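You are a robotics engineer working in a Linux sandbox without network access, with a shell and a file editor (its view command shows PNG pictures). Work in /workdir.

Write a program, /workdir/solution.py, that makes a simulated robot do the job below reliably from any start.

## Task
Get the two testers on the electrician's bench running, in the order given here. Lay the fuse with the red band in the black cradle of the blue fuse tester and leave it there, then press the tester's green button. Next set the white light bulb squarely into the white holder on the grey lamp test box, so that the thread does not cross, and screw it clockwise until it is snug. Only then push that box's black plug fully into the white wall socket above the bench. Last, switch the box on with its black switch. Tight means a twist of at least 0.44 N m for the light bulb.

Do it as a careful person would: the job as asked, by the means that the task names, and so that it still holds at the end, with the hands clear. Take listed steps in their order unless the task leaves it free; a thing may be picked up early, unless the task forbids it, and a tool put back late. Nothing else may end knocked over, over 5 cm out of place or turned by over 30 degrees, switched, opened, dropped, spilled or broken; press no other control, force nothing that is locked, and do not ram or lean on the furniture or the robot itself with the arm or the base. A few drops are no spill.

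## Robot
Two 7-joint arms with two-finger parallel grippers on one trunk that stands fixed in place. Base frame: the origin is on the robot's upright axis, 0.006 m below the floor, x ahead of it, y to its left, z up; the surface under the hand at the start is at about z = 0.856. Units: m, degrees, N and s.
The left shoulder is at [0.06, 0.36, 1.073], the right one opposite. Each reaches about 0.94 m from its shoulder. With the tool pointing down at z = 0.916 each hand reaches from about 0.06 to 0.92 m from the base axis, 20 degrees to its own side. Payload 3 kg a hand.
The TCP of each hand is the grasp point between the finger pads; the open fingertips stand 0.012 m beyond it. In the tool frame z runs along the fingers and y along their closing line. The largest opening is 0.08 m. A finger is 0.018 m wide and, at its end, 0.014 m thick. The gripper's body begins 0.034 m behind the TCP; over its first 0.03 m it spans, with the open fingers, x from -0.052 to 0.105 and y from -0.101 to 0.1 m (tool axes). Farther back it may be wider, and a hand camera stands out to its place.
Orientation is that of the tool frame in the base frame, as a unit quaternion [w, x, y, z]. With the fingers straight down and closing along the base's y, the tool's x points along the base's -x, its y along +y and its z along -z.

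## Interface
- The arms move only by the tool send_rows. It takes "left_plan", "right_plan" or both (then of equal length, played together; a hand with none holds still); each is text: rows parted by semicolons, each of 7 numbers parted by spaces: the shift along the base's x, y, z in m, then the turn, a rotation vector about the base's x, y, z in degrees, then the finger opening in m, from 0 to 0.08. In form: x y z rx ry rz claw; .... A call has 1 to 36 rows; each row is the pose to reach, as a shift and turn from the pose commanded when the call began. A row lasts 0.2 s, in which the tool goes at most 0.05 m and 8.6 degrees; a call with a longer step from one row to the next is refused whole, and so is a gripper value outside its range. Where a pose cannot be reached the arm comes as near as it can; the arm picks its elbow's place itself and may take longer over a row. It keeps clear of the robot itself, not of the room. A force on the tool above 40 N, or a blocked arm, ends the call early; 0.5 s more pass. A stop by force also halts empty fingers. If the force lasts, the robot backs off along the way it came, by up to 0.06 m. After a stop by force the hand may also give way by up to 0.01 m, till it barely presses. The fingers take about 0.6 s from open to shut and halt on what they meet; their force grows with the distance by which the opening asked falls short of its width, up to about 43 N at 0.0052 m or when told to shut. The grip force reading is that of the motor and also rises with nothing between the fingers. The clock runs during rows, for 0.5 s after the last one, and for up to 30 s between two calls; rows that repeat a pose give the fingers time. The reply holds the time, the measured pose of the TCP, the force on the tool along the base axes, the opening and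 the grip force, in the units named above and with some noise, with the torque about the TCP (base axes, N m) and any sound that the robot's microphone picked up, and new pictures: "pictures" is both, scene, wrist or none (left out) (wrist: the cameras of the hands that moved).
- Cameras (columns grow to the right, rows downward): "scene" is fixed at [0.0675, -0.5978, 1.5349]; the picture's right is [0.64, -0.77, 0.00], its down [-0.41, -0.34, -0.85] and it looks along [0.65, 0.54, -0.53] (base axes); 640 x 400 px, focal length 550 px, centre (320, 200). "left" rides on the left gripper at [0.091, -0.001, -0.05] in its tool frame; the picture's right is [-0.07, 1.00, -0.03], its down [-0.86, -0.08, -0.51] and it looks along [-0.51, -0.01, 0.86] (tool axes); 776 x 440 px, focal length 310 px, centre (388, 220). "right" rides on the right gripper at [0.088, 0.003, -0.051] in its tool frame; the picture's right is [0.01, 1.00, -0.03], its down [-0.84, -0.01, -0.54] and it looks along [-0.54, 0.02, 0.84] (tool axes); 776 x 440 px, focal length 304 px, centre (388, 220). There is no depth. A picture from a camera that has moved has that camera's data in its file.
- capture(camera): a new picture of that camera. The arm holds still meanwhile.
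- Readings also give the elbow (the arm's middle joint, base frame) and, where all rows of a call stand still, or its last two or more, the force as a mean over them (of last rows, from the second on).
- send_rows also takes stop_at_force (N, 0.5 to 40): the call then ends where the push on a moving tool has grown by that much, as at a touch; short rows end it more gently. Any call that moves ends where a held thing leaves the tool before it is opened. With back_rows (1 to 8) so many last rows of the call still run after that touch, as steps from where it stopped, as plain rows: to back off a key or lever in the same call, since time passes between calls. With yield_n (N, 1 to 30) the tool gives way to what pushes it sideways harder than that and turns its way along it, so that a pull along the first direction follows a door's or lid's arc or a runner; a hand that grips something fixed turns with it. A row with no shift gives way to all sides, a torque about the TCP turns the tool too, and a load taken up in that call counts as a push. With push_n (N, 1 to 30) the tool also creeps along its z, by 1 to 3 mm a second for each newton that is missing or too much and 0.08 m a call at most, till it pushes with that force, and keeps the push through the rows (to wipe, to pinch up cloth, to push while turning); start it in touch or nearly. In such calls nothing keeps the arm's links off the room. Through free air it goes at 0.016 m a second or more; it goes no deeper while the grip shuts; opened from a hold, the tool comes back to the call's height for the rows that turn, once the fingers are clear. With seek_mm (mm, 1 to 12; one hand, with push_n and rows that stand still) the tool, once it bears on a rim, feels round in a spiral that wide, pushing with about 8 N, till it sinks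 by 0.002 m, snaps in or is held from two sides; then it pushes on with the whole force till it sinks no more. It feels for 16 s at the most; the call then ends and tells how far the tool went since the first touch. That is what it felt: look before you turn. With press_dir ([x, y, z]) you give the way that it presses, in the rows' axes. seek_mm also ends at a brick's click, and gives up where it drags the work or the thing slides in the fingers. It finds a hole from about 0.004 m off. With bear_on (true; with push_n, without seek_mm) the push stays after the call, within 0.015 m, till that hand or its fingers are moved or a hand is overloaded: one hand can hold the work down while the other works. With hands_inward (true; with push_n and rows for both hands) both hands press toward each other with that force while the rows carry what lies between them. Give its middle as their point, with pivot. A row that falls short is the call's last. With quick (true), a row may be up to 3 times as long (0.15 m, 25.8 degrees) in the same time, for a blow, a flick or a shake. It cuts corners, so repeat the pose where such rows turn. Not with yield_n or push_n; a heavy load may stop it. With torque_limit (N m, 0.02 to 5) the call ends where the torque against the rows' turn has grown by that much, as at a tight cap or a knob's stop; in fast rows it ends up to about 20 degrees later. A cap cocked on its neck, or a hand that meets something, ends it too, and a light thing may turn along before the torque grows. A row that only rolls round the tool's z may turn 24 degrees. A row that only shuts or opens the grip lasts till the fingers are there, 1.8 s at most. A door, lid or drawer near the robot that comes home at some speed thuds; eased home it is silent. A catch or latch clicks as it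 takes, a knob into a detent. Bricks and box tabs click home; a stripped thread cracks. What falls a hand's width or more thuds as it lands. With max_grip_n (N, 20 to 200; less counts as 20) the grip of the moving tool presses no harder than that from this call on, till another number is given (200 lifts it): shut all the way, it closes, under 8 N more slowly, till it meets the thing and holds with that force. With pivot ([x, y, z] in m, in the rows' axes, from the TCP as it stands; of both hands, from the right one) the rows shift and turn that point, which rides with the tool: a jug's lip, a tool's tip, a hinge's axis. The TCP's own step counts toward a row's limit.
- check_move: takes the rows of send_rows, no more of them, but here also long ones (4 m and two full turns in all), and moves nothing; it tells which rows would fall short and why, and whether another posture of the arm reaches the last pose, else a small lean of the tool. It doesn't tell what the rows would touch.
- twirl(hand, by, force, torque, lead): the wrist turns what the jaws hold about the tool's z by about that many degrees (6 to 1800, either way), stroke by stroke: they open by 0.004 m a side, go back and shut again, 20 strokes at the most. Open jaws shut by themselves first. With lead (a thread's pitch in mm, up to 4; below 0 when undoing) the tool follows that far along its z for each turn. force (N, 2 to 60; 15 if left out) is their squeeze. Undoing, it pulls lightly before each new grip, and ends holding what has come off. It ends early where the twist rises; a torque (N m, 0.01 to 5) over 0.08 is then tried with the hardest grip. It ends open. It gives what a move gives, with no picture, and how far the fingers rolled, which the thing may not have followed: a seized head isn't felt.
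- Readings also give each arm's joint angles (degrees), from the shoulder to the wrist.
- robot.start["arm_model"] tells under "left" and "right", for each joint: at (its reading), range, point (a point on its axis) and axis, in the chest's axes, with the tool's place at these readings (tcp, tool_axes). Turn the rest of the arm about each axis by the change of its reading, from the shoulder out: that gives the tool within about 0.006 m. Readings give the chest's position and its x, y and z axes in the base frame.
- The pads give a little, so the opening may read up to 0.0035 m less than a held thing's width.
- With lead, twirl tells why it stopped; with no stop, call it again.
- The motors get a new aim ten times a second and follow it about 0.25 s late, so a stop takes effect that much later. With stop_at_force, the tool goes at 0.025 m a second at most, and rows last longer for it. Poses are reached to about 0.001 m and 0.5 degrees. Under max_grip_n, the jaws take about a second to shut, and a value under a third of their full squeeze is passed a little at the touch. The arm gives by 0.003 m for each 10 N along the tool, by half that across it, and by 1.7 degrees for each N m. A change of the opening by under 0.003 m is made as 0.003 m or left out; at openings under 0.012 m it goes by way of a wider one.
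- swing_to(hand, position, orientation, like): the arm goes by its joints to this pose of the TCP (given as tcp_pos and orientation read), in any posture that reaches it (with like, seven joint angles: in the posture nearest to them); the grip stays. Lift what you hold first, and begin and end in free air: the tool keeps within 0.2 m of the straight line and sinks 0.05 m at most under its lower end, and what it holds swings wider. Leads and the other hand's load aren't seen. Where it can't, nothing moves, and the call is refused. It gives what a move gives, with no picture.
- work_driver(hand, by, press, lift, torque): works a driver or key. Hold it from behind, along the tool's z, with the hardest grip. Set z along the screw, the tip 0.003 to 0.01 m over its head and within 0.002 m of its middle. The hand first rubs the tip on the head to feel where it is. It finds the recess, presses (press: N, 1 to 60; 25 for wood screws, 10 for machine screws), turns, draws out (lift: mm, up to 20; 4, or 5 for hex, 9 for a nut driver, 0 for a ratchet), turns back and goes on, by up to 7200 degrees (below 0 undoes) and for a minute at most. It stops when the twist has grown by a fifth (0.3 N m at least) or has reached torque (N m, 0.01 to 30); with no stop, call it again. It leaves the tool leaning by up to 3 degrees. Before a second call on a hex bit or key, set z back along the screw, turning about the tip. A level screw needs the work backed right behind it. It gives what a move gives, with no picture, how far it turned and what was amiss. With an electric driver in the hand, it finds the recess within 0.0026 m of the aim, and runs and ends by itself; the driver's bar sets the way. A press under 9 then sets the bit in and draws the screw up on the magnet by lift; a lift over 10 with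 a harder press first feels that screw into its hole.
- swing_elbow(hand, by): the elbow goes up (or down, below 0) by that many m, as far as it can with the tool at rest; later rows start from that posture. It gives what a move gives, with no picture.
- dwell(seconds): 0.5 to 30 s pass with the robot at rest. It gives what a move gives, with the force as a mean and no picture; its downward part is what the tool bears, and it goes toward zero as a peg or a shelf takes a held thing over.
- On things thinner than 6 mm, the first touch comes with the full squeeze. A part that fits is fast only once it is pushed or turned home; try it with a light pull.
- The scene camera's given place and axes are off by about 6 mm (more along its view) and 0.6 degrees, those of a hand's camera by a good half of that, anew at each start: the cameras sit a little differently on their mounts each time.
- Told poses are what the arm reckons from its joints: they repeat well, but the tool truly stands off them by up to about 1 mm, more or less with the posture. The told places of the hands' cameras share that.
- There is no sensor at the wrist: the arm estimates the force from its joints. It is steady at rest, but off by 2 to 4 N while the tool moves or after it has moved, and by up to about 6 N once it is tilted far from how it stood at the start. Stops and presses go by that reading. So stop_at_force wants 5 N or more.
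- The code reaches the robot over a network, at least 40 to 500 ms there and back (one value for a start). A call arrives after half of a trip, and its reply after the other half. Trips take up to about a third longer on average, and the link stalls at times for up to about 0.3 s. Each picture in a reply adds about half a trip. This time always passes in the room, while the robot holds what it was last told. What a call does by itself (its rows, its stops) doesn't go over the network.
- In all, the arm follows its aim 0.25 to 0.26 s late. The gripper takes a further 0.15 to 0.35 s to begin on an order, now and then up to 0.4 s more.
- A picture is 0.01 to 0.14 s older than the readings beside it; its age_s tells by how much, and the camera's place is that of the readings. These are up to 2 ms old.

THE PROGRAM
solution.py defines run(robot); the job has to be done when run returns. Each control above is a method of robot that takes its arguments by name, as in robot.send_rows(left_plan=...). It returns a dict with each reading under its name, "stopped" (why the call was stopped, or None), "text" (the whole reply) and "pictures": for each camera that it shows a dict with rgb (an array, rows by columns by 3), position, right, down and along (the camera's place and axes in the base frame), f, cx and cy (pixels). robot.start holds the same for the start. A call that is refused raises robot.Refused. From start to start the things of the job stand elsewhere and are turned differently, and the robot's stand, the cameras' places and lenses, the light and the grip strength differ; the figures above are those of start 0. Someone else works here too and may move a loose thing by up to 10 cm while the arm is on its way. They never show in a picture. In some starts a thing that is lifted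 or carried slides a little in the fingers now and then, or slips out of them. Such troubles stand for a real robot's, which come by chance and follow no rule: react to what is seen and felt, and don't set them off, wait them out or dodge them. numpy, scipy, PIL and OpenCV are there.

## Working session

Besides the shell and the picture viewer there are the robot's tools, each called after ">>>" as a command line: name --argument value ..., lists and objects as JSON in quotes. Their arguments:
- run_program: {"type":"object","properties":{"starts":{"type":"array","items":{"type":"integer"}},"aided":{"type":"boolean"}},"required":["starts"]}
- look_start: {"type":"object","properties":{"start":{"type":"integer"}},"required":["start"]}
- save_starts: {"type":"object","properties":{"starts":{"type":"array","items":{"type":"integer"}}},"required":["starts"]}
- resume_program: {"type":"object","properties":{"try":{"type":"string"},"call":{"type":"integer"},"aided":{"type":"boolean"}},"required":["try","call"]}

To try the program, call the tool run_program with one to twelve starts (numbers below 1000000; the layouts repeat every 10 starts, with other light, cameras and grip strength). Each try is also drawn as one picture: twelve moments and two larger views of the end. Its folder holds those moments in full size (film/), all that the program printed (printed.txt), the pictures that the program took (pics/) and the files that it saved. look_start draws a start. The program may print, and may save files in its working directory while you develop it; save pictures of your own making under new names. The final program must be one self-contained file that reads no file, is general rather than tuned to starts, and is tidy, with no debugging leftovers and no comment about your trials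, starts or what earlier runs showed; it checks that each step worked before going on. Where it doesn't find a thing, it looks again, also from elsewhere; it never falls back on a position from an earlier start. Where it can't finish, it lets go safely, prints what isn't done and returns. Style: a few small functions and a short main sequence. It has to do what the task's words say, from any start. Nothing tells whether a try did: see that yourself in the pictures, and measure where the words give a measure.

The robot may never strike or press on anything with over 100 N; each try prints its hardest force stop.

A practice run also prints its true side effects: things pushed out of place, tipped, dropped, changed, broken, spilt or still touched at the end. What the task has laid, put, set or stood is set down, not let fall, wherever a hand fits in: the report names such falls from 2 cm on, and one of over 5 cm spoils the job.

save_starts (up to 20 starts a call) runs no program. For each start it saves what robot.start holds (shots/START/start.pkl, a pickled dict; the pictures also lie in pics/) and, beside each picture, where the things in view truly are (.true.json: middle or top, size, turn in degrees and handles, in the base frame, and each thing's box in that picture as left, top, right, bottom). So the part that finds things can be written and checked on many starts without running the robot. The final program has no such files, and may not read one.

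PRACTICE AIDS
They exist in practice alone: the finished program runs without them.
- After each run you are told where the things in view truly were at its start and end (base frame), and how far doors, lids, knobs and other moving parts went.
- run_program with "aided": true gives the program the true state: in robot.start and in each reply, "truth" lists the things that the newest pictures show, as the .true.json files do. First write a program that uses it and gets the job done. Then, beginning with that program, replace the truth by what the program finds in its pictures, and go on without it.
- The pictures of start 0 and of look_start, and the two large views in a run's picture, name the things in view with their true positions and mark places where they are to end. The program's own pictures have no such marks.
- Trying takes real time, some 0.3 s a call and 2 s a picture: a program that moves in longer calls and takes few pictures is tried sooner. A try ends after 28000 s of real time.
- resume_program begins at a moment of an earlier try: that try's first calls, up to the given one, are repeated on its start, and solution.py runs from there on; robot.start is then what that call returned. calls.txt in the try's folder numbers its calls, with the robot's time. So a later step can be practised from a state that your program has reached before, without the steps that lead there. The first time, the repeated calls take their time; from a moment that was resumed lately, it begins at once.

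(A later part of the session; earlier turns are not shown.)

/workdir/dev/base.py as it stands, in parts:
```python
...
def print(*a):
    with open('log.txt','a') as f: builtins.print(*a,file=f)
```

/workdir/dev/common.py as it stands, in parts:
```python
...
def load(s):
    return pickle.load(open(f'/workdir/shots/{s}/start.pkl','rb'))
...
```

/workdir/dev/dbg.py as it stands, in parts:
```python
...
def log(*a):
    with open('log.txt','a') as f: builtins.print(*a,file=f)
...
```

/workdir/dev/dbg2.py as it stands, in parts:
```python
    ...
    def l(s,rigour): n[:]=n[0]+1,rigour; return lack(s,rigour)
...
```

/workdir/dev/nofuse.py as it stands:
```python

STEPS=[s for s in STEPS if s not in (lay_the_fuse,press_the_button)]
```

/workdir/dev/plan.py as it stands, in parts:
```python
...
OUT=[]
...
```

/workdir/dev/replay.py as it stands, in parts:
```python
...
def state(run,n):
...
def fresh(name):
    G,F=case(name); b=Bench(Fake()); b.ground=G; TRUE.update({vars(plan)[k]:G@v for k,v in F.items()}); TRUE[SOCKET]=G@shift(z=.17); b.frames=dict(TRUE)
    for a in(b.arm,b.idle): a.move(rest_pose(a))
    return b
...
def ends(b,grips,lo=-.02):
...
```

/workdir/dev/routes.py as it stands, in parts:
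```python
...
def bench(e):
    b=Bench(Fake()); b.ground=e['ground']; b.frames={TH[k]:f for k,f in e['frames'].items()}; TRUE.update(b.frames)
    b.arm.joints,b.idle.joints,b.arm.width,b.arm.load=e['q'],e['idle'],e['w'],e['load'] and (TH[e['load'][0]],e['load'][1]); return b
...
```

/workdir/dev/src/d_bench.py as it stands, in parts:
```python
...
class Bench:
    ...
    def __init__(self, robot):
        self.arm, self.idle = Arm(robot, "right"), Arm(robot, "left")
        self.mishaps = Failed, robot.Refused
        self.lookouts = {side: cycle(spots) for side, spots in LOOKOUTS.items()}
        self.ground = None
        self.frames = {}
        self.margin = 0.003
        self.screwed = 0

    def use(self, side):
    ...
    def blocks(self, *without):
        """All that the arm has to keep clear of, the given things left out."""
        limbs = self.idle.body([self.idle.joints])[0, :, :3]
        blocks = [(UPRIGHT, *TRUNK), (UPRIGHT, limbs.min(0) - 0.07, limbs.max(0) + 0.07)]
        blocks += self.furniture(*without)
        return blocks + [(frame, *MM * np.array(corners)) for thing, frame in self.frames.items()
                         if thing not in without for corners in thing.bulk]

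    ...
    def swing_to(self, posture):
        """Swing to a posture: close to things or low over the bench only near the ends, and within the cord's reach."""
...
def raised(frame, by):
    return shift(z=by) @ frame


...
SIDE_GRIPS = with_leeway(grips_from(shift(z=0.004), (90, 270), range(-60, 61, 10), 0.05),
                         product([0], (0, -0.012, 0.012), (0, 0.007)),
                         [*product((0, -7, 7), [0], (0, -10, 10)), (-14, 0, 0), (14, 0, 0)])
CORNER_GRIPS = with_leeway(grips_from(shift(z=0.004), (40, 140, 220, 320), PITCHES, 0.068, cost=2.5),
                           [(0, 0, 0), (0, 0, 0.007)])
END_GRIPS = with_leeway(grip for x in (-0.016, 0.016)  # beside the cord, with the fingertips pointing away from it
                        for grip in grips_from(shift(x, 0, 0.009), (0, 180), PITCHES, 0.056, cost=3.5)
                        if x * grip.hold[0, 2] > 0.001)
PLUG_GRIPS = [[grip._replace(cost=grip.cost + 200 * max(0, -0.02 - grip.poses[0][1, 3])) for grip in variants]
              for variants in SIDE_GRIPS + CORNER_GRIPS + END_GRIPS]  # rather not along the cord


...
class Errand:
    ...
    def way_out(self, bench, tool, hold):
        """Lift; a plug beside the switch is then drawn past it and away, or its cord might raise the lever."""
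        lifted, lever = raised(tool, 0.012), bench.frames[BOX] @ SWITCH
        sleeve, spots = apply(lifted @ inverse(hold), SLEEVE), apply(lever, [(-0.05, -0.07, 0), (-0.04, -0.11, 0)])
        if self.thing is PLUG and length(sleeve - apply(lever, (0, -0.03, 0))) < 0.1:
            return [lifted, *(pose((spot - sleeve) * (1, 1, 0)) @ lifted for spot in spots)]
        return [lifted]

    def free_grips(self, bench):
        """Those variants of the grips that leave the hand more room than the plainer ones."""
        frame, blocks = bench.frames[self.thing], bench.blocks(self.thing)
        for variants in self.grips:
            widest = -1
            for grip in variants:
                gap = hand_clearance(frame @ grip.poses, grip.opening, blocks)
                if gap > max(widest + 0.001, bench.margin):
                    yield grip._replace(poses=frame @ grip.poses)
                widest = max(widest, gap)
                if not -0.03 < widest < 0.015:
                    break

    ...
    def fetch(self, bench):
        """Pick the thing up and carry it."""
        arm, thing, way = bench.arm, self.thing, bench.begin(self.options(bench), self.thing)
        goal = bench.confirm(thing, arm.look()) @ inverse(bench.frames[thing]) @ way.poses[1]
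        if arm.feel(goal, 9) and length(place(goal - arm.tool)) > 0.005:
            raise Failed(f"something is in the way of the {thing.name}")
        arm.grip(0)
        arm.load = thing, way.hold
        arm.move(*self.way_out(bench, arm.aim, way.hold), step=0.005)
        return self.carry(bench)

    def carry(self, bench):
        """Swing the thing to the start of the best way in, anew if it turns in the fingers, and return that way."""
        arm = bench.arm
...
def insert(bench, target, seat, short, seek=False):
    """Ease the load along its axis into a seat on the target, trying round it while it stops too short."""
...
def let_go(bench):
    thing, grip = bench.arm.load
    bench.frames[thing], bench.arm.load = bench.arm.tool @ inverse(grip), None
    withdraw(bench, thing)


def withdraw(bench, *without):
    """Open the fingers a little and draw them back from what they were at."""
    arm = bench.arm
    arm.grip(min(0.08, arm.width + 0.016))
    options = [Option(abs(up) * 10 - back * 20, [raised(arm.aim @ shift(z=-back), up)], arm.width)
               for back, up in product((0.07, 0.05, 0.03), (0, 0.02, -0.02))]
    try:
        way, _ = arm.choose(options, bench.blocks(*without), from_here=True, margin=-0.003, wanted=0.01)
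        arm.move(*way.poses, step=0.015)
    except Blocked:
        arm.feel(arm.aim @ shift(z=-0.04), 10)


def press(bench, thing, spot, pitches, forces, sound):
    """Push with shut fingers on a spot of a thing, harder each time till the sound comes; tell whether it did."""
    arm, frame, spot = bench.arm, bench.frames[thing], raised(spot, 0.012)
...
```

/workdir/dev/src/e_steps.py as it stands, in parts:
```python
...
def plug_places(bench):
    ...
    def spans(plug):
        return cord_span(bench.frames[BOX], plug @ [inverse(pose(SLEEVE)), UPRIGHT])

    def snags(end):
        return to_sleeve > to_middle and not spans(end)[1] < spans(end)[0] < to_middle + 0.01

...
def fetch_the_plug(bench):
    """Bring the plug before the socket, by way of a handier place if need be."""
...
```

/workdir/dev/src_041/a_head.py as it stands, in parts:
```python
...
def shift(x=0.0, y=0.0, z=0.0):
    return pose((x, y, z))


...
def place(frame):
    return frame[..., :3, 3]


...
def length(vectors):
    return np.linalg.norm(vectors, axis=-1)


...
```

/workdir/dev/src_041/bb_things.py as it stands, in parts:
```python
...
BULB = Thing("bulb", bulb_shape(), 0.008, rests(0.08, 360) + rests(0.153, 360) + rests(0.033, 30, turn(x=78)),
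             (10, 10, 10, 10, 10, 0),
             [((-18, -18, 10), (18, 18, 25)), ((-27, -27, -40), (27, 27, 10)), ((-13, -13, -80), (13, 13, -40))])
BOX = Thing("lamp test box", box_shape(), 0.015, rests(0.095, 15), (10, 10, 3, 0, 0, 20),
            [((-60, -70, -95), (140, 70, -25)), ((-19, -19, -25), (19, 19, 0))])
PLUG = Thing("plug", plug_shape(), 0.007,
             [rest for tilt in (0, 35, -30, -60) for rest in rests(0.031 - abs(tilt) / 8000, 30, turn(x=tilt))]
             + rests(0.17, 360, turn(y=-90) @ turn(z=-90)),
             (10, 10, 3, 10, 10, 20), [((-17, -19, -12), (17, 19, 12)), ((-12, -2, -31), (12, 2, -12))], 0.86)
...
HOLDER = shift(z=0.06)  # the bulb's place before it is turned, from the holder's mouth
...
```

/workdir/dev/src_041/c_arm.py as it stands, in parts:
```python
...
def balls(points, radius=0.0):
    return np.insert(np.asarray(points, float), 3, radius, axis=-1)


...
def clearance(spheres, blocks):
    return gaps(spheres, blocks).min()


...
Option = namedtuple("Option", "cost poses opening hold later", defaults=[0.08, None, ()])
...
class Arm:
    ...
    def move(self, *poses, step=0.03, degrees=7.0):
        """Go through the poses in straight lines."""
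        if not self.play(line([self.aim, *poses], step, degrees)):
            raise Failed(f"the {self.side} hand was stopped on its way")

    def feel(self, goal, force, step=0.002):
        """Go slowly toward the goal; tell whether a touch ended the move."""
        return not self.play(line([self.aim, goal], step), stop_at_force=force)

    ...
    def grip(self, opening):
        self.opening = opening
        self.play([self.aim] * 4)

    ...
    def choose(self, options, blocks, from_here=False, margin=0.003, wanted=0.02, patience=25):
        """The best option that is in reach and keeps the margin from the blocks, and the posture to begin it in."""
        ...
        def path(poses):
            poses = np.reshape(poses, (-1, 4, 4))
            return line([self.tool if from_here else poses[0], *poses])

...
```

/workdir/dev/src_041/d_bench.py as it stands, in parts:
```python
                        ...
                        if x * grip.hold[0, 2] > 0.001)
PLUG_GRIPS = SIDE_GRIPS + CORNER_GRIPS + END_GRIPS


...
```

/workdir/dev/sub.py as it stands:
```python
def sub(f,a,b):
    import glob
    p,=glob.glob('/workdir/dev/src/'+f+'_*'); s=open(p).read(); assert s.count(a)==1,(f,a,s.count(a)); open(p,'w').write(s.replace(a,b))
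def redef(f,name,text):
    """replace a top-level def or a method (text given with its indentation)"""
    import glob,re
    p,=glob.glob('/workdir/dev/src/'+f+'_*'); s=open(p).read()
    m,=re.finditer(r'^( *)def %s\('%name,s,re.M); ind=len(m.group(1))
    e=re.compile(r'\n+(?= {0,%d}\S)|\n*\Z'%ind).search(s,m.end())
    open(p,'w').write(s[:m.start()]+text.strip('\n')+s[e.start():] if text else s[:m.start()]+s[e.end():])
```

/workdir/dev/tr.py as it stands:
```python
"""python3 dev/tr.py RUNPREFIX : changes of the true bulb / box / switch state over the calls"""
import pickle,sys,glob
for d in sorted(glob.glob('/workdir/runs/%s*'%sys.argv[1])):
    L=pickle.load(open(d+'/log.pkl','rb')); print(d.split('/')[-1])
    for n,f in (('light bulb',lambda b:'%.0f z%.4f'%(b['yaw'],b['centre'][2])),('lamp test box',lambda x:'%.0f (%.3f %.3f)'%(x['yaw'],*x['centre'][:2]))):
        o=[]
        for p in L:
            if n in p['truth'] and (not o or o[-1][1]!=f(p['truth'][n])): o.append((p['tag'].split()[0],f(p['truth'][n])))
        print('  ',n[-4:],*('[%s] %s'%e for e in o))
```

```bash
cd /workdir && python3 - <<'E'
import sys; sys.path.insert(0,'dev')
from sub import *
redef('d','withdraw','''
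def withdraw(bench, *without):
    """Open the fingers a little and draw them back from what they were at."""
    arm, options = bench.arm, []
    arm.grip(min(0.08, arm.width + 0.016))
    for back, up in product((0.07, 0.05, 0.03), (0, 0.02, -0.02)):
        end = raised(arm.aim @ shift(z=-back), up)
        room = min(0.04, clearance(balls([place(end)]), bench.blocks()))
        options.append(Option(10 * abs(up) - 20 * back - 200 * room, [end], arm.width))
    try:
        way, _ = arm.choose(options, bench.blocks(*without), from_here=True, margin=-0.003, wanted=0.01)
        arm.move(*way.poses, step=0.015)
    except Blocked:
        arm.feel(arm.aim @ shift(z=-0.04), 10)
''')
sub('d','''PLUG_GRIPS = [[grip._replace(cost=grip.cost + 200 * max(0, -0.02 - grip.poses[0][1, 3])) for grip in variants]
              for variants in SIDE_GRIPS + CORNER_GRIPS + END_GRIPS]  # rather not along the cord
''','''PLUG_GRIPS = SIDE_GRIPS + CORNER_GRIPS + END_GRIPS
''')
sub('d','''                    yield grip._replace(poses=frame @ grip.poses)
''','''                    yield grip._replace(cost=grip.cost + self.risk(bench, grip.hold), poses=frame @ grip.poses)
''')
sub('d','''    def free_grips(self, bench):''','''    def risk(self, bench, hold):
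        """A cost for a grip that comes in along the cord, or is much like one that has missed."""
        palm = place(hold @ shift(z=-0.05))
        misses = [place(miss @ shift(z=-0.05)) for thing, miss in bench.misses if thing is self.thing]
        along_cord = 2500 * min(0, palm[1]) ** 2 if self.thing is PLUG else 0
        return along_cord + sum(max(0, 4 - 130 * length(palm - miss)) for miss in misses)

    def free_grips(self, bench):''')
sub('d','''        if arm.feel(goal, 9) and''','''        bench.misses.append((thing, way.hold))
        if arm.feel(goal, 9) and''')
sub('d','''        self.screwed = 0
''','''        self.misses = []
        self.screwed = 0
''')
sub('e','< to_middle + 0.01','< to_middle - 0.015')
E
sed -i 's/bench.misses/bench.tried/; s/self.misses/self.tried/; s/is much like one that has missed/is much like one tried before/; s/misses = \[place(miss @ shift(z=-0.05)) for thing, miss in/tried = [place(other @ shift(z=-0.05)) for thing, other in/; s/length(palm - miss)) for miss in misses)/length(palm - other)) for other in tried)/' dev/src/d_bench.py; grep -n "tried" dev/src/d_bench.py
dev/mk dev/nofuse.py; dev/pp plug 7 4 1 8 3 6 0 2 5 9| tail -20;  python3 - <<'E'
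import sys; sys.path.insert(0,'/workdir/dev')
from replay import *
for run in ('042_start7','041_start7','040_start7'):
    b,F=state(run,11); b.frames[BULB]=b.frames[BOX]@HOLDER; b.arm.robot.w=.04; b.arm.robot.swing_to('right',0,0,np.degrees(b.arm.joints)); OUT.clear()
    try: fetch_the_plug(b)
    except Failed as e: print(e)
    print(*OUT)
E
```

```text
29:        self.tried = []
215:        """A cost for a grip that comes in along the cord, or is much like one tried before."""
217:        tried = [place(other @ shift(z=-0.05)) for thing, other in bench.tried if thing is self.thing]
219:        return along_cord + sum(max(0, 4 - 130 * length(palm - other)) for other in tried)
249:        bench.tried.append((thing, way.hold))
ok  7 plug [c13.5 63/62/+0.9>9/60/+0.9 gap4/22 o50 0s] <L3 r1.00 s2 d4 0s> put plug [-0.09  0.04] -78 [c2.1 37/21/-0.3>12/110/-0.9 gap20/23 o50 0s] <L83 r1.00 s6 d7 0s> calls 47 4s
ok  1 plug [c6.5 -7/24/+0.3>-17/109/+0.9 gap8/7 o50 0s] <L198 r1.00 s6 d9 1s> calls 31 2s
ok  4 plug [c5.0 6/30/-0.4>-84/30/-0.4 gap17/19 o68 0s] <L2171 r0.54 s6 d5 9s> put plug [-0.11  0.06] -76 <2710 r0.48 s7 d7 8s> [c1.1 19/1/-0.0>5/70/-0.9 gap21/36 o50 0s] <L63 r1.00 s4 d4 0s> calls 49 21s
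ok  3 plug [c3.0 40/44/-0.6>-11/60/+0.9 gap8/32 o50 0s] <L108 r1.00 s5 d5 0s> calls 24 2s
ok  6 plug [c2.2 55/17/-0.2>12/100/-1.0 gap14/10 o50 0s] <L61 r1.00 s4 d6 0s> calls 26 2s
ok  8 plug [c5.5 12/41/+0.6>7/50/-0.8 gap7/17 o50 0s] <L3470 r0.42 s10 d8 19s> calls 32 20s
ok  0 plug [c0.8 62/30/-0.5>7/60/+0.9 gap27/33 o50 1s] <L3 r1.00 s2 d4 0s> calls 22 1s
ok  5 plug [c1.4 -62/21/-0.3>3/70/+0.9 gap11/24 o50 1s] <L3 r1.00 s2 d4 0s> calls 28 2s
ok  9 plug [c2.1 62/50/+0.8>17/41/-0.6 gap14/24 o50 1s] <L68 r1.00 s4 d4 0s> calls 20 2s
ok  2 plug [c0.0 -51/0/-0.0>-81/0/-0.0 gap56/54 o50 1s] <L3 r1.00 s2 d1 0s> put plug [-0.14 -0.14] -165 [c1.4 99/30/+0.5>-6/60/-0.9 gap47/18 o50 0s] <L383 r1.00 s8 d5 1s> calls 45 7s
[c6.3 52/56/+0.8>1/50/+0.8 gap4/12 o50 1s] <L3 r1.00 s2 d3 0s> put plug [-0.11  0.04] -84 [c1.3 45/12/-0.2>12/100/-1.0 gap19/28 o50 1s] <L137 r1.00 s6 d7 0s>
[c6.3 52/58/+0.8>2/50/+0.8 gap4/13 o50 0s] <L3 r1.00 s2 d2 0s> put plug [-0.11  0.04] -84 [c1.3 46/12/-0.2>12/100/-1.0 gap20/28 o50 1s] <L102 r1.00 s5 d7 0s>
[c6.3 53/57/+0.8>2/50/+0.8 gap4/13 o50 0s] <L3 r1.00 s2 d3 0s> put plug [-0.11  0.04] -83 [c1.3 46/12/-0.2>12/100/-1.0 gap19/28 o50 1s] <L85 r1.00 s5 d7 0s>
```

```bash
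cd /workdir && python3 - <<'E'
import sys; sys.path.insert(0,'dev')
from sub import *
sub('e','not spans(end)[1] < spans(end)[0] < to_middle - 0.015','not spans(end)[1] - 0.01 < spans(end)[0] < to_middle + 0.01')
sub('d','''        bench.tried.append((thing, way.hold))
''','''        bench.missed.append((thing, way.hold))  # till it has proved to hold
''')
sub('d','''        arm.move(*self.way_out(bench, arm.aim, way.hold), step=0.005)
        return self.carry(bench)
''','''        arm.move(*self.way_out(bench, arm.aim, way.hold), step=0.005)
        way_in = self.carry(bench)
        bench.missed.pop()
        return way_in
''')
sub('d','self.tried','self.missed')
redef('d','risk','''
    def risk(self, bench, hold):
        """A cost for a grip that comes in along the cord, or is much like one that has missed."""
        palm = place(hold @ shift(z=-0.05))
        others = [place(other @ shift(z=-0.05)) for thing, other in bench.missed if thing is self.thing]
        along_cord = 2500 * min(0, palm[1]) ** 2 if self.thing is PLUG else 0
        return along_cord + sum(max(0, 4 - 130 * length(palm - other)) for other in others)
''')
E
dev/mk dev/nofuse.py; dev/pp plug 7 12;  python3 - <<'E'
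import sys; sys.path.insert(0,'/workdir/dev')
from replay import *
for run,n in (('042_start7',11),('041_start7',11),('043_start7',12),('043_start7',17)):
    b,F=state(run,n); b.frames[BULB]=b.frames[BOX]@HOLDER; b.arm.robot.w=.04; b.arm.robot.swing_to('right',0,0,np.degrees(b.arm.joints)); OUT.clear()
    try: fetch_the_plug(b)
    except Failed as e: print(e)
    print(*OUT)
b=fresh('2'); print(place(b.ground)); b.frames[BULB]=b.frames[BOX]@HOLDER; ends(b,[v[:1] for v in SIDE_GRIPS])
E
```

```text
ok  7 plug [c4.5 -13/40/-0.6>-73/30/-0.5 gap12/16 o56 0s] <L66 r1.00 s4 d2 0s> put plug [-0.11  0.01] -78 [c0.4 17/10/-0.2>5/100/-1.0 gap38/39 o50 0s] <L58 r1.00 s4 d8 0s> calls 48 4s
ok  12 plug [c0.0 -51/0/-0.0>-81/0/-0.0 gap55/54 o50 0s] <L3 r1.00 s2 d1 0s> put plug [-0.14 -0.14] -165 [c0.8 99/30/+0.5>-6/60/-0.9 gap47/18 o50 0s] <L391 r1.00 s7 d5 1s> calls 44 7s
[c4.2 -16/43/-0.7>-80/30/-0.5 gap10/13 o56 0s] <L53 r1.00 s5 d2 0s> put plug [-0.11  0.01] -84 [c1.2 10/20/-0.3>5/110/-0.9 gap34/21 o50 0s] <L124 r1.00 s5 d8 0s>
[c4.0 -13/36/-0.6>-79/20/-0.3 gap10/12 o56 0s] <L89 r1.00 s3 d2 0s> put plug [-0.14  0.01] -84 [c0.4 11/10/+0.2>5/100/+1.0 gap38/39 o50 0s] <L226 r1.00 s6 d10 1s>
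[c4.0 -11/36/-0.6>-78/20/-0.3 gap13/12 o56 0s] <L98 r1.00 s3 d2 0s> put plug [-0.14  0.01] -83 [c0.4 12/10/+0.2>5/100/+1.0 gap38/39 o50 0s] <L248 r1.00 s7 d10 1s>
[c0.4 6/9/-0.2>5/100/-1.0 gap34/39 o50 0s] <L234 r1.00 s5 d8 1s>
[ 0.8611 -0.5379  0.848 ]
   -51/10/+0.2 -6/100/+1.0 ['53 bench / 104 side w', '-14 lamp t / 50 bulb', '-19 bulb / 58 bulb']
   -51/10/-0.2 -6/100/-1.0 ['53 bench / 103 side w', '-3 bulb / 42 bulb', '-19 bulb / 56 bulb']
   -51/0/-0.0 -6/90/-1.0 ['56 bench / 111 bulb', '-3 bulb unreach', '-14 bulb unreach']
   129/10/+0.2 -6/80/-1.0 ['46 back w / 95 side w', '4 bulb unreach', '-12 bulb unreach']
   129/20/+0.3 -6/70/-0.9 ['27 back w unreach', '14 bulb / 101 bulb', '5 bulb / 103 parts ']
```

```bash
cd /workdir && dev/mk && dev/pp fuse 0 1 2 3 4 5 6 7 8 9 | cut -c1-150
```

```text
ok  0 fuse [c1.2 -89/10/-0.2>-174/10/-0.2 gap10/26 o60 0s] <L48 r1.00 s4 d3 0s> calls 28 1s
ok  1 fuse [c0.0 -121/0/-0.0>-94/0/-0.0 gap19/32 o28 0s] <L47 r1.00 s3 d2 0s> calls 25 1s
ok  3 fuse [c0.5 75/20/+0.3>85/20/+0.3 gap16/22 o28 0s] <L73 r1.00 s4 d2 0s> calls 24 1s
ok  2 fuse [c0.0 -167/0/-0.0>-90/0/-0.0 gap16/32 o28 0s] <L50 r1.00 s4 d2 0s> calls 24 2s
ok  4 fuse [c0.2 -133/10/-0.2>-85/10/-0.2 gap10/26 o28 0s] <L47 r1.00 s4 d1 0s> calls 24 2s
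ok  5 fuse [c0.2 153/10/+0.2>85/10/+0.2 gap9/26 o28 0s] <L59 r1.00 s5 d2 0s> calls 35 3s
ok  6 fuse [c0.5 -111/20/-0.3>-95/20/-0.3 gap18/22 o28 0s] <L33 r1.00 s3 d3 0s> calls 21 1s
ok  8 fuse [c0.2 173/10/+0.2>-90/10/+0.2 gap23/26 o28 1s] <L73 r1.00 s4 d2 0s> calls 24 2s
ok  7 fuse [c0.0 -126/0/-0.0>-86/0/-0.0 gap11/32 o28 1s] <L64 r1.00 s4 d2 0s> calls 23 3s
ok  9 fuse [c1.8 -116/30/+0.5>-173/30/+0.5 gap10/18 o60 1s] <L48 r1.00 s4 d3 0s> calls 25 2s
```

>>> run_program --starts '[7,2,5,16]' --aided true

```text
start 7: the program ran to its end; ended at 441 s after 241 calls; force stops 0; side effects: none; picture: runs/044_start7/film.png
truly, at the start (base frame, m): red fuse middle [0.395, 0.271, 0.851], turned 54.0 degrees; fuse cradle top [0.497, 0.288, 0.883], turned -86.0 degrees; fuse test button middle [0.585, 0.249, 0.887], slid to -0.0 (shut 0.0, open 0.004); lamp test box middle [0.842, -0.09, 0.889], turned -117.0 degrees; lamp test box plug middle [0.917, -0.258, 0.865], turned -13.0 degrees; lamp test box socket middle [0.963, -0.324, 1.012], turned -85.0 degrees; lamp test switch middle [0.746, -0.098, 0.871], turned to -0.0 degrees (shut 0.0, open 50.0); links packet middle [0.801, 0.366, 1.297], turned -89.0 degrees; lugs packet middle [0.801, 0.366, 1.362], turned -89.0 degrees; links drawer middle [0.818, 0.367, 1.299], slid to 0.0251 (shut 0.0, open 0.128); lugs drawer middle [0.818, 0.367, 1.364], slid to 0.0251 (shut 0.0, open 0.128); grommets packet middle [0.801, 0.366, 1.427], turned -89.0 degrees; tails drawer middle [0.851, 0.269, 1.299], slid to 0.0 (shut 0.0, open 0.128); chocs drawer middle [0.851, 0.269, 1.364], slid to 0.0 (shut 0.0, open 0.128); buttons drawer middle [0.851, 0.269, 1.234], slid to 0.0 (shut 0.0, open 0.128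); grommets drawer middle [0.818, 0.367, 1.429], slid to 0.0252 (shut 0.0, open 0.128)
truly, at the end (base frame, m): red fuse middle [0.494, 0.288, 0.892], turned 98.0 degrees; fuse cradle top [0.497, 0.288, 0.883], turned -86.0 degrees; fuse test button middle [0.585, 0.249, 0.887], slid to -0.0 (shut 0.0, open 0.004); lamp test box middle [0.849, -0.127, 0.889], turned -113.0 degrees; lamp test box plug middle [0.91, -0.308, 0.862], turned -68.0 degrees; lamp test box socket middle [0.963, -0.324, 1.012], turned -85.0 degrees; lamp test switch middle [0.754, -0.141, 0.871], turned to -0.0 degrees (shut 0.0, open 50.0); voltage pen middle [0.48, 0.509, 0.851], turned -75.0 degrees; cable connector middle [0.512, -0.494, 0.852], turned 5.0 degrees; double socket plate middle [0.461, -0.262, 0.855], turned -84.0 degrees; cable connector middle [0.492, -0.539, 0.852], turned 103.0 degrees
truly, parts that move: fuse test button slides from 0 (shut) to 4 (open) mm: -0 at the start, -0 to 2.7 on the way, -0 at the end; lamp test switch turns from 0 (shut) to 50 (open) degrees: -0 at the start, -0 to -0 on the way, -0 at the end; links drawer slides from 0 (shut) to 128 (open) mm: 25.1 at the start, 25.1 to 25.1 on the way, 25.1 at the end; lugs drawer slides from 0 (shut) to 128 (open) mm: 25.1 at the start, 25.1 to 25.1 on the way, 25.1 at the end; tails drawer slides from 0 (shut) to 128 (open) mm: 0 at the start, 0 to 0 on the way, 0 at the end; chocs drawer slides from 0 (shut) to 128 (open) mm: 0 at the start, 0 to 0 on the way, 0 at the end; buttons drawer slides from 0 (shut) to 128 (open) mm: 0 at the start, 0 to 0 on the way, 0 at the end; grommets drawer slides from 0 (shut) to 128 (open) mm: 25.2 at the start, 25.2 to 25.2 on the way, 25.2 at the end
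Not done, as the right hand finds no clear way: plug in, switch on

start 2: the program ran to its end; ended at 585 s after 318 calls; force stops 0; side effects: none; picture: runs/044_start2/film.png
truly, at the start (base frame, m): red fuse middle [0.366, 0.012, 0.857], turned -167.0 degrees; fuse cradle top [0.525, 0.158, 0.89], turned -90.0 degrees; fuse test button middle [0.61, 0.112, 0.894], slid to -0.0 (shut 0.0, open 0.004); lamp test box middle [0.674, -0.438, 0.896], turned -178.0 degrees; lamp test box plug middle [0.743, -0.711, 0.87], turned -141.0 degrees; lamp test box socket middle [0.872, -0.539, 1.018], turned -96.0 degrees; lamp test switch middle [0.621, -0.357, 0.878], turned to -0.0 degrees (shut 0.0, open 50.0); bushes packet middle [0.806, -0.131, 1.238], turned -100.0 degrees; couplers drawer middle [0.833, -0.033, 1.241], slid to 0.0253 (shut 0.0, open 0.128); bushes drawer middle [0.823, -0.132, 1.241], slid to 0.025 (shut 0.0, open 0.128); pins drawer middle [0.823, -0.132, 1.371], slid to 0.0254 (shut 0.0, open 0.128); caps drawer middle [0.858, -0.035, 1.306], slid to -0.0 (shut 0.0, open 0.128); blanks drawer middle [0.858, -0.035, 1.371], slid to 0.0 (shut 0.0, open 0.128); spares drawer middle [0.848, -0.135, 1.306], slid to -0.0 (shut 0.0, open 0.128); tails drawer middle [0.869, 0.064, 1.306], slid to 0.0 (shut 0.0, open 0.128); buttons drawer middle [0.869, 0.064, 1.241], slid to 0.0 (shut 0.0, open 0.128)
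truly, at the end (base frame, m): red fuse middle [0.525, 0.157, 0.899], turned -91.0 degrees; fuse cradle top [0.525, 0.158, 0.89], turned -90.0 degrees; fuse test button middle [0.61, 0.112, 0.894], slid to -0.0 (shut 0.0, open 0.004); lamp test box middle [0.701, -0.439, 0.896], turned -165.0 degrees; lamp test box plug middle [0.859, -0.538, 1.019], turned -96.0 degrees; lamp test box socket middle [0.872, -0.539, 1.018], turned -96.0 degrees; lamp test switch middle [0.632, -0.373, 0.889], turned to 50.0 degrees (shut 0.0, open 50.0); double socket plate middle [0.39, -0.389, 0.862], turned -95.0 degrees; double socket plate middle [0.391, -0.388, 0.853], turned -98.0 degrees; double socket plate middle [0.493, -0.395, 0.862], turned -91.0 degrees; double socket plate middle [0.491, -0.394, 0.853], turned -95.0 degrees; single back box middle [0.393, -0.224, 0.866], turned -89.0 degrees; cable connector middle [0.398, -0.626, 0.858], turned -6.0 degrees
truly, parts that move: fuse test button slides from 0 (shut) to 4 (open) mm: -0 at the start, -0 to 2.7 on the way, -0 at the end; lamp test switch turns from 0 (shut) to 50 (open) degrees: -0 at the start, -0 to 50 on the way, 50 at the end; couplers drawer slides from 0 (shut) to 128 (open) mm: 25.3 at the start, 25.3 to 25.3 on the way, 25.3 at the end; bushes drawer slides from 0 (shut) to 128 (open) mm: 25 at the start, 25 to 25 on the way, 25 at the end; pins drawer slides from 0 (shut) to 128 (open) mm: 25.4 at the start, 25.4 to 25.4 on the way, 25.4 at the end; caps drawer slides from 0 (shut) to 128 (open) mm: -0 at the start, -0 to -0 on the way, -0 at the end; blanks drawer slides from 0 (shut) to 128 (open) mm: 0 at the start, 0 to 0 on the way, 0 at the end; spares drawer slides from 0 (shut) to 128 (open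) mm: -0 at the start, -0 to -0 on the way, -0 at the end

start 5: the program ran to its end; ended at 418 s after 241 calls; force stops 0; side effects: none; picture: runs/044_start5/film.png
truly, at the start (base frame, m): red fuse middle [0.367, 0.266, 0.851], turned 153.0 degrees; fuse cradle top [0.466, 0.235, 0.884], turned -95.0 degrees; fuse test button middle [0.547, 0.183, 0.888], slid to -0.0 (shut 0.0, open 0.004); lamp test box middle [0.649, -0.277, 0.89], turned -48.0 degrees; lamp test box plug middle [0.598, -0.545, 0.864], turned 48.0 degrees; lamp test box socket middle [0.835, -0.441, 1.012], turned -94.0 degrees; lamp test switch middle [0.621, -0.369, 0.871], turned to -0.0 degrees (shut 0.0, open 50.0); ties drawer middle [0.773, -0.036, 1.429], slid to 0.0252 (shut 0.0, open 0.128); spares drawer middle [0.798, -0.038, 1.299], slid to -0.0 (shut 0.0, open 0.128); ferrules drawer middle [0.78, 0.064, 1.429], slid to 0.0252 (shut 0.0, open 0.128); saddles drawer middle [0.759, -0.235, 1.299], slid to 0.0252 (shut 0.0, open 0.128); pins drawer middle [0.798, -0.038, 1.364], slid to 0.0 (shut 0.0, open 0.128); caps drawer middle [0.805, 0.062, 1.299], slid to -0.0 (shut 0.0, open 0.128); blanks drawer middle [0.805, 0.062, 1.364], slid to 0.0 (shut 0.0, open 0.128); bushes drawer middle [0.798, -0.038, 1.234], slid to 0.0 (shut 0.0, open 0.128); couplers drawer middle [0.805, 0.062, 1.234], slid to -0.0 (shut 0.0, open 0.128)
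truly, at the end (base frame, m): red fuse middle [0.467, 0.233, 0.892], turned -94.0 degrees; fuse cradle top [0.467, 0.235, 0.884], turned -95.0 degrees; fuse test button middle [0.547, 0.183, 0.888], slid to -0.0 (shut 0.0, open 0.004); lamp test box middle [0.647, -0.276, 0.89], turned -48.0 degrees; lamp test box plug middle [0.821, -0.44, 1.012], turned -94.0 degrees; lamp test box socket middle [0.835, -0.441, 1.012], turned -94.0 degrees; lamp test switch middle [0.619, -0.368, 0.883], turned to 50.0 degrees (shut 0.0, open 50.0); double socket plate middle [0.348, -0.306, 0.856], turned -93.0 degrees; cable connector middle [0.363, -0.542, 0.852], turned -4.0 degrees; double socket plate middle [0.349, -0.305, 0.847], turned -96.0 degrees; double socket plate middle [0.446, -0.323, 0.856], turned -93.0 degrees; cable connector middle [0.403, -0.548, 0.852], turned -63.0 degrees; connectors bin middle [0.4, -0.591, 0.877], turned -94.0 degrees; voltage pen middle [0.481, 0.453, 0.851], turned -84.0 degrees; double socket plate middle [0.445, -0.321, 0.847], turned -96.0 degrees; light bulb middle [0.621, -0.246, 0.968], turned 45.0 degrees
truly, parts that move: fuse test button slides from 0 (shut) to 4 (open) mm: -0 at the start, -0 to 2.6 on the way, -0 at the end; lamp test switch turns from 0 (shut) to 50 (open) degrees: -0 at the start, -0 to 50 on the way, 50 at the end; ties drawer slides from 0 (shut) to 128 (open) mm: 25.2 at the start, 25.2 to 25.2 on the way, 25.2 at the end; spares drawer slides from 0 (shut) to 128 (open) mm: -0 at the start, -0 to -0 on the way, -0 at the end; ferrules drawer slides from 0 (shut) to 128 (open) mm: 25.2 at the start, 25.2 to 25.2 on the way, 25.2 at the end; saddles drawer slides from 0 (shut) to 128 (open) mm: 25.2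 at the start, 25.2 to 25.2 on the way, 25.2 at the end; pins drawer slides from 0 (shut) to 128 (open) mm: 0 at the start, 0 to 0 on the way, 0 at the end; caps drawer slides from 0 (shut) to 128 (open) mm: -0 at the start, -0 to -0 on the way, -0 at the end

start 16: the program ran to its end; ended at 478 s after 255 calls; force stops 1, the hardest at 44 N; side effects: none; picture: runs/044_start16/film.png
truly, at the start (base frame, m): red fuse middle [0.531, 0.064, 0.867], turned 69.0 degrees; fuse cradle top [0.406, 0.227, 0.899], turned -95.0 degrees; fuse test button middle [0.486, 0.174, 0.903], slid to -0.0 (shut 0.0, open 0.004); lamp test box middle [0.674, -0.305, 0.905], turned 0.0 degrees; lamp test box plug middle [0.707, -0.44, 0.879], turned -90.0 degrees; lamp test box socket middle [0.8, -0.43, 1.028], turned -92.0 degrees; lamp test switch middle [0.724, -0.387, 0.887], turned to -0.0 degrees (shut 0.0, open 50.0); earths drawer middle [0.742, -0.228, 1.38], slid to 0.0 (shut 0.0, open 0.128); bushes packet middle [0.707, -0.027, 1.248], turned -96.0 degrees; saddles drawer middle [0.742, -0.228, 1.315], slid to -0.0 (shut 0.0, open 0.128); pins drawer middle [0.724, -0.028, 1.38], slid to 0.0254 (shut 0.0, open 0.128); caps drawer middle [0.728, 0.072, 1.315], slid to 0.0251 (shut 0.0, open 0.128); bushes drawer middle [0.724, -0.028, 1.25], slid to 0.0254 (shut 0.0, open 0.128); ferrules drawer middle [0.728, 0.072, 1.445], slid to 0.0251 (shut 0.0, open 0.128); markers drawer middle [0.742, -0.228, 1.25], slid to -0.0 (shut 0.0, open 0.128); spares drawer middle [0.749, -0.028, 1.315], slid to -0.0 (shut 0.0, open 0.128)
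truly, at the end (base frame, m): red fuse middle [0.406, 0.225, 0.908], turned -95.0 degrees; fuse cradle top [0.406, 0.227, 0.899], turned -95.0 degrees; fuse test button middle [0.487, 0.174, 0.903], slid to -0.0 (shut 0.0, open 0.004); lamp test box middle [0.655, -0.308, 0.905], turned -10.0 degrees; lamp test box plug middle [0.786, -0.43, 1.028], turned -92.0 degrees; lamp test box socket middle [0.8, -0.43, 1.028], turned -92.0 degrees; lamp test switch middle [0.69, -0.397, 0.899], turned to 49.9 degrees (shut 0.0, open 50.0); voltage pen middle [0.415, 0.451, 0.867], turned -82.0 degrees; double socket plate middle [0.309, -0.312, 0.871], turned -91.0 degrees; light bulb middle [0.615, -0.301, 0.983], turned 56.0 degrees; double socket plate middle [0.409, -0.316, 0.871], turned -90.0 degrees; cable connector middle [0.332, -0.548, 0.868], turned -2.0 degrees; double socket plate middle [0.31, -0.311, 0.862], turned -94.0 degrees; cable connector middle [0.373, -0.552, 0.868], turned -61.0 degrees; double socket plate middle [0.407, -0.314, 0.862], turned -94.0 degrees; links packet middle [0.717, 0.273, 1.313], turned -96.0 degrees
truly, parts that move: fuse test button slides from 0 (shut) to 4 (open) mm: -0 at the start, -0 to 3.5 on the way, -0 at the end; lamp test switch turns from 0 (shut) to 50 (open) degrees: -0 at the start, -0 to 49.9 on the way, 49.9 at the end; earths drawer slides from 0 (shut) to 128 (open) mm: 0 at the start, 0 to 0 on the way, 0 at the end; saddles drawer slides from 0 (shut) to 128 (open) mm: -0 at the start, -0 to -0 on the way, -0 at the end; pins drawer slides from 0 (shut) to 128 (open) mm: 25.4 at the start, 25.4 to 25.4 on the way, 25.4 at the end; caps drawer slides from 0 (shut) to 128 (open) mm: 25.1 at the start,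 25.1 to 25.1 on the way, 25.1 at the end; bushes drawer slides from 0 (shut) to 128 (open) mm: 25.4 at the start, 25.4 to 25.4 on the way, 25.4 at the end; ferrules drawer slides from 0 (shut) to 128 (open) mm: 25.1 at the start, 25.1 to 25.1 on the way, 25.1 at the end
```

```bash
cd /workdir && cp -r dev/src dev/src_044; A='## plug_in' W=150 dev/lg 044_start7 '^[!]|FAILED|chose|slide|route|fit plug' | head -60; W=150 dev/lg 044_start[125]* 'FAILED|stopped|: 38'; python3 dev/tr.py 044_start[125]* ; python3 - <<'E'
import pickle
L=pickle.load(open('runs/044_start7/log.pkl','rb'))
print([(k,l['tag'].split()[0]) for k,l in enumerate(L)][30:])
E

```

```text
=== 044_start7
#28 [160] fit plug sup 0.67 ev 129 err [-0.7 0.4 -0.8] yaw -19 tilt 16.2 (true -19 16)
# chose cost 4.2 -13/36/-0.6 -> -79/20/-0.3 gap 9 25 open 0.056
# slide [-3.9 3.7 5.] [1.3 7.8 6.5] w 0.0446
# chose cost 0.0 -75/28/-0.5 -> -75/28/-0.5 gap 7 open 0.055
# slide [-0.1 0.2 0.2] [0. 0.2 0.] w 0.0446
!174 r t 323.7 [0.8396, -0.3369, 0.903] F [-1.2, 0.1, -0.7] M [0.1, -0.08, 0.24] w 0.0446 {'force': 6} 
#32 [187] fit plug sup 0.70 ev 146 err [-0.4 -0.1 -1.8] yaw -59 tilt 3.9 (true -59 2)
# chose cost 1.2 26/17/-0.3 -> 5/110/-0.9 gap 11 21 open 0.050
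!191 r t 349.5 [0.8702, -0.3248, 0.8994] F [-1.7, -0.2, 1.2] M [-0.15, 0.0, 0.01] w 0.0496 {'force': 9} 
#! FAILED something is in the way of the plug
#34 [204] fit plug sup 0.70 ev 151 err [-0.3 1. -1.5] yaw -63 tilt 4.1 (true -63 4)
# chose cost 5.2 17/22/-0.4 -> 5/110/-0.9 gap 20 21 open 0.050
#! FAILED the plug is not in the hand
#36 [224] fit plug sup 0.71 ev 151 err [-0.1 1. -1.2] yaw -68 tilt 60.8 (true -68 60)
#! FAILED the right hand finds no clear way
#37 [231] fit plug sup 0.69 ev 132 err [-0.2 1.2 -1.1] yaw -68 tilt 60.2 (true -68 60)
#! FAILED the right hand finds no clear way
#38 [239] fit plug sup 0.71 ev 140 err [-0.4 1. -0.8] yaw -68 tilt 60.6 (true -68 60)
#! FAILED the right hand finds no clear way
=== 044_start16
!69 l t 122.3 [0.4062, 0.2266, 0.9233] F [-2.5, -1.0, 2.7] M [0.07, -0.3, -0.05] w 0.0158 {'force': 6} 
!83 l t 145.9 [0.4874, 0.1728, 0.9166] F [-2.3, -2.4, 1.4] M [0.37, -0.42, 0.01] w 0.0 {'force': 10} click 
!117 r t 204.7 [0.6335, -0.3052, 1.0129] F [1.9, 0.5, 1.7] M [-0.03, 0.02, -0.37] w 0.0568 {'force': 6} 
!136 r t 264.9 [0.6327, -0.3055, 1.0132] F [1.1, -0.5, -2.9] M [-0.04, -0.26, -0.17] w 0.057 {'torque_limit': 0.68} 
!141 r t 272.7 [0.6342, -0.3058, 1.013] F [-0.6, 1.1, 0.8] M [0.04, -0.16, -0.73] w 0.0582 {'torque_limit': 0.68} 
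!172 r t 321.4 [0.7618, -0.4302, 1.0278] F [2.0, -0.3, -4.7] M [-0.12, -0.31, -0.62] w 0.0382 {'force': 6} 
!173 r t 330.4 [0.7686, -0.4309, 1.0281] F [0.8, 0.4, -3.4] M [-0.26, -0.56, -0.5] w 0.0377 {'push_n': 12, 'seek_mm': 6} 
!176 r t 339.3 [0.7736, -0.4309, 1.0276] F [0.5, 4.7, 0.1] M [-0.24, -0.36, -0.65] w 0.0365 {'push_n': 30} 
#! FAILED the right hand finds no clear way
!194 r t 374.1 [0.7503, -0.4309, 1.0273] F [-3.9, 4.1, 0.3] M [-0.1, -0.28, -0.59] w 0.0 {'force': 38} snap 
=== 044_start2
!73 l t 130.5 [0.5247, 0.1587, 0.9108] F [-0.4, 1.2, 0.0] M [-0.32, -0.05, 0.02] w 0.0155 {'force': 6} 
!89 l t 156.7 [0.611, 0.112, 0.9081] F [0.4, -0.1, 3.4] M [-0.05, -0.03, 0.06] w 0.0 {'force': 10} click 
!121 r t 213.1 [0.7131, -0.4373, 1.0037] F [0.6, -0.1, 1.9] M [0.09, -0.03, 0.29] w 0.057 {'force': 6} 
!140 r t 271.5 [0.7127, -0.4369, 1.0024] F [0.1, 0.4, -0.5] M [-0.04, -0.06, -0.1] w 0.057 {'torque_limit': 0.68} 
!145 r t 279.4 [0.7129, -0.4374, 1.0032] F [0.5, 0.4, 0.6] M [0.03, 0.19, -0.03] w 0.0575 {'torque_limit': 0.68} 
!167 r t 320.3 [0.7072, -0.6651, 0.8834] F [1.3, -1.2, 1.5] M [0.01, 0.19, 0.31] w 0.036 {'force': 6} 
!202 r t 381.4 [0.7331, -0.6657, 0.883] F [-0.1, 0.1, 0.7] M [0.03, 0.05, 0.38] w 0.036 {'force': 6} 
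!229 r t 432.7 [0.7034, -0.6935, 0.883] F [-2.0, 1.0, 0.4] M [-0.03, -0.07, 0.45] w 0.036 {'force': 6} 
!265 r t 485.9 [0.8279, -0.5336, 1.0169] F [0.6, 0.0, -3.0] M [0.04, -0.09, 0.26] w 0.036 {'force': 6} 
!266 r t 495.6 [0.8345, -0.5339, 1.0162] F [1.7, 0.7, -1.5] M [-0.08, -0.02, 0.27] w 0.036 {'push_n': 12, 'seek_mm': 6} 
=== 044_start5
!77 l t 129.1 [0.4671, 0.2353, 0.9066] F [-1.3, -1.0, 2.0] M [0.08, -0.14, -0.03] w 0.0155 {'force': 6} 
!92 l t 150.7 [0.5475, 0.1836, 0.9017] F [-0.9, 0.4, 3.2] M [-0.01, 0.12, 0.01] w 0.0 {'force': 10} click 
!126 r t 206.6 [0.623, -0.2472, 0.9973] F [1.4, -2.2, 1.4] M [-0.06, 0.32, 0.13] w 0.0576 {'force': 6} 
!155 r t 275.0 [0.6227, -0.247, 0.9975] F [1.2, -1.8, -0.4] M [0.07, 0.01, -0.14] w 0.0583 {'torque_limit': 0.68} 
!160 r t 281.6 [0.6234, -0.247, 0.9971] F [2.4, -3.3, -1.3] M [0.03, 0.32, 0.19] w 0.0576 {'torque_limit': 0.68} 
!191 r t 327.3 [0.7933, -0.4379, 1.0115] F [-0.1, -4.4, -0.7] M [0.02, 0.12, 0.16] w 0.036 {'force': 6} 
!192 r t 336.8 [0.8008, -0.4384, 1.0129] F [-0.8, -3.1, 1.5] M [-0.28, 0.27, 0.03] w 0.036 {'push_n': 12, 'seek_mm': 6} 
044_start16
   bulb [12] -1 z0.9110 [111] -1 z0.9230 [114] -32 z1.0150 [147] 69 z0.9840 [228] 56 z0.9830
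    box [0] 0 (0.674 -0.305) [147] 0 (0.673 -0.306) [228] -10 (0.655 -0.309) [249] -10 (0.655 -0.308)
044_start2
   bulb [10] -5 z0.9020 [112] -5 z0.9140 [118] -30 z1.0070 [151] 66 z0.9740 [262] 72 z0.9740 [267] 75 z0.9740 [274] 78 z0.9740 [310] 79 z0.9740
    box [0] -178 (0.674 -0.438) [262] -172 (0.687 -0.440) [267] -168 (0.694 -0.440) [274] -166 (0.700 -0.440) [310] -165 (0.701 -0.439)
044_start5
   bulb [24] -5 z0.8960 [119] -5 z0.9080 [123] -53 z1.0020 [167] 45 z0.9680
    box [0] -48 (0.649 -0.277) [167] -48 (0.648 -0.276) [237] -48 (0.647 -0.276)
[(30, '97'), (31, '101'), (32, '107'), (33, '111'), (34, '116'), (35, '117'), (36, '149'), (37, '154'), (38, '160'), (39, '165'), (40, '169'), (41, '173'), (42, '180'), (43, '184'), (44, '187'), (45, '190'), (46, '197'), (47, '201'), (48, '204'), (49, '207'), (50, '211'), (51, '217'), (52, '221'), (53, '224'), (54, '226'), (55, '229'), (56, '231'), (57, '234'), (58, '237'), (59, '239')]
```

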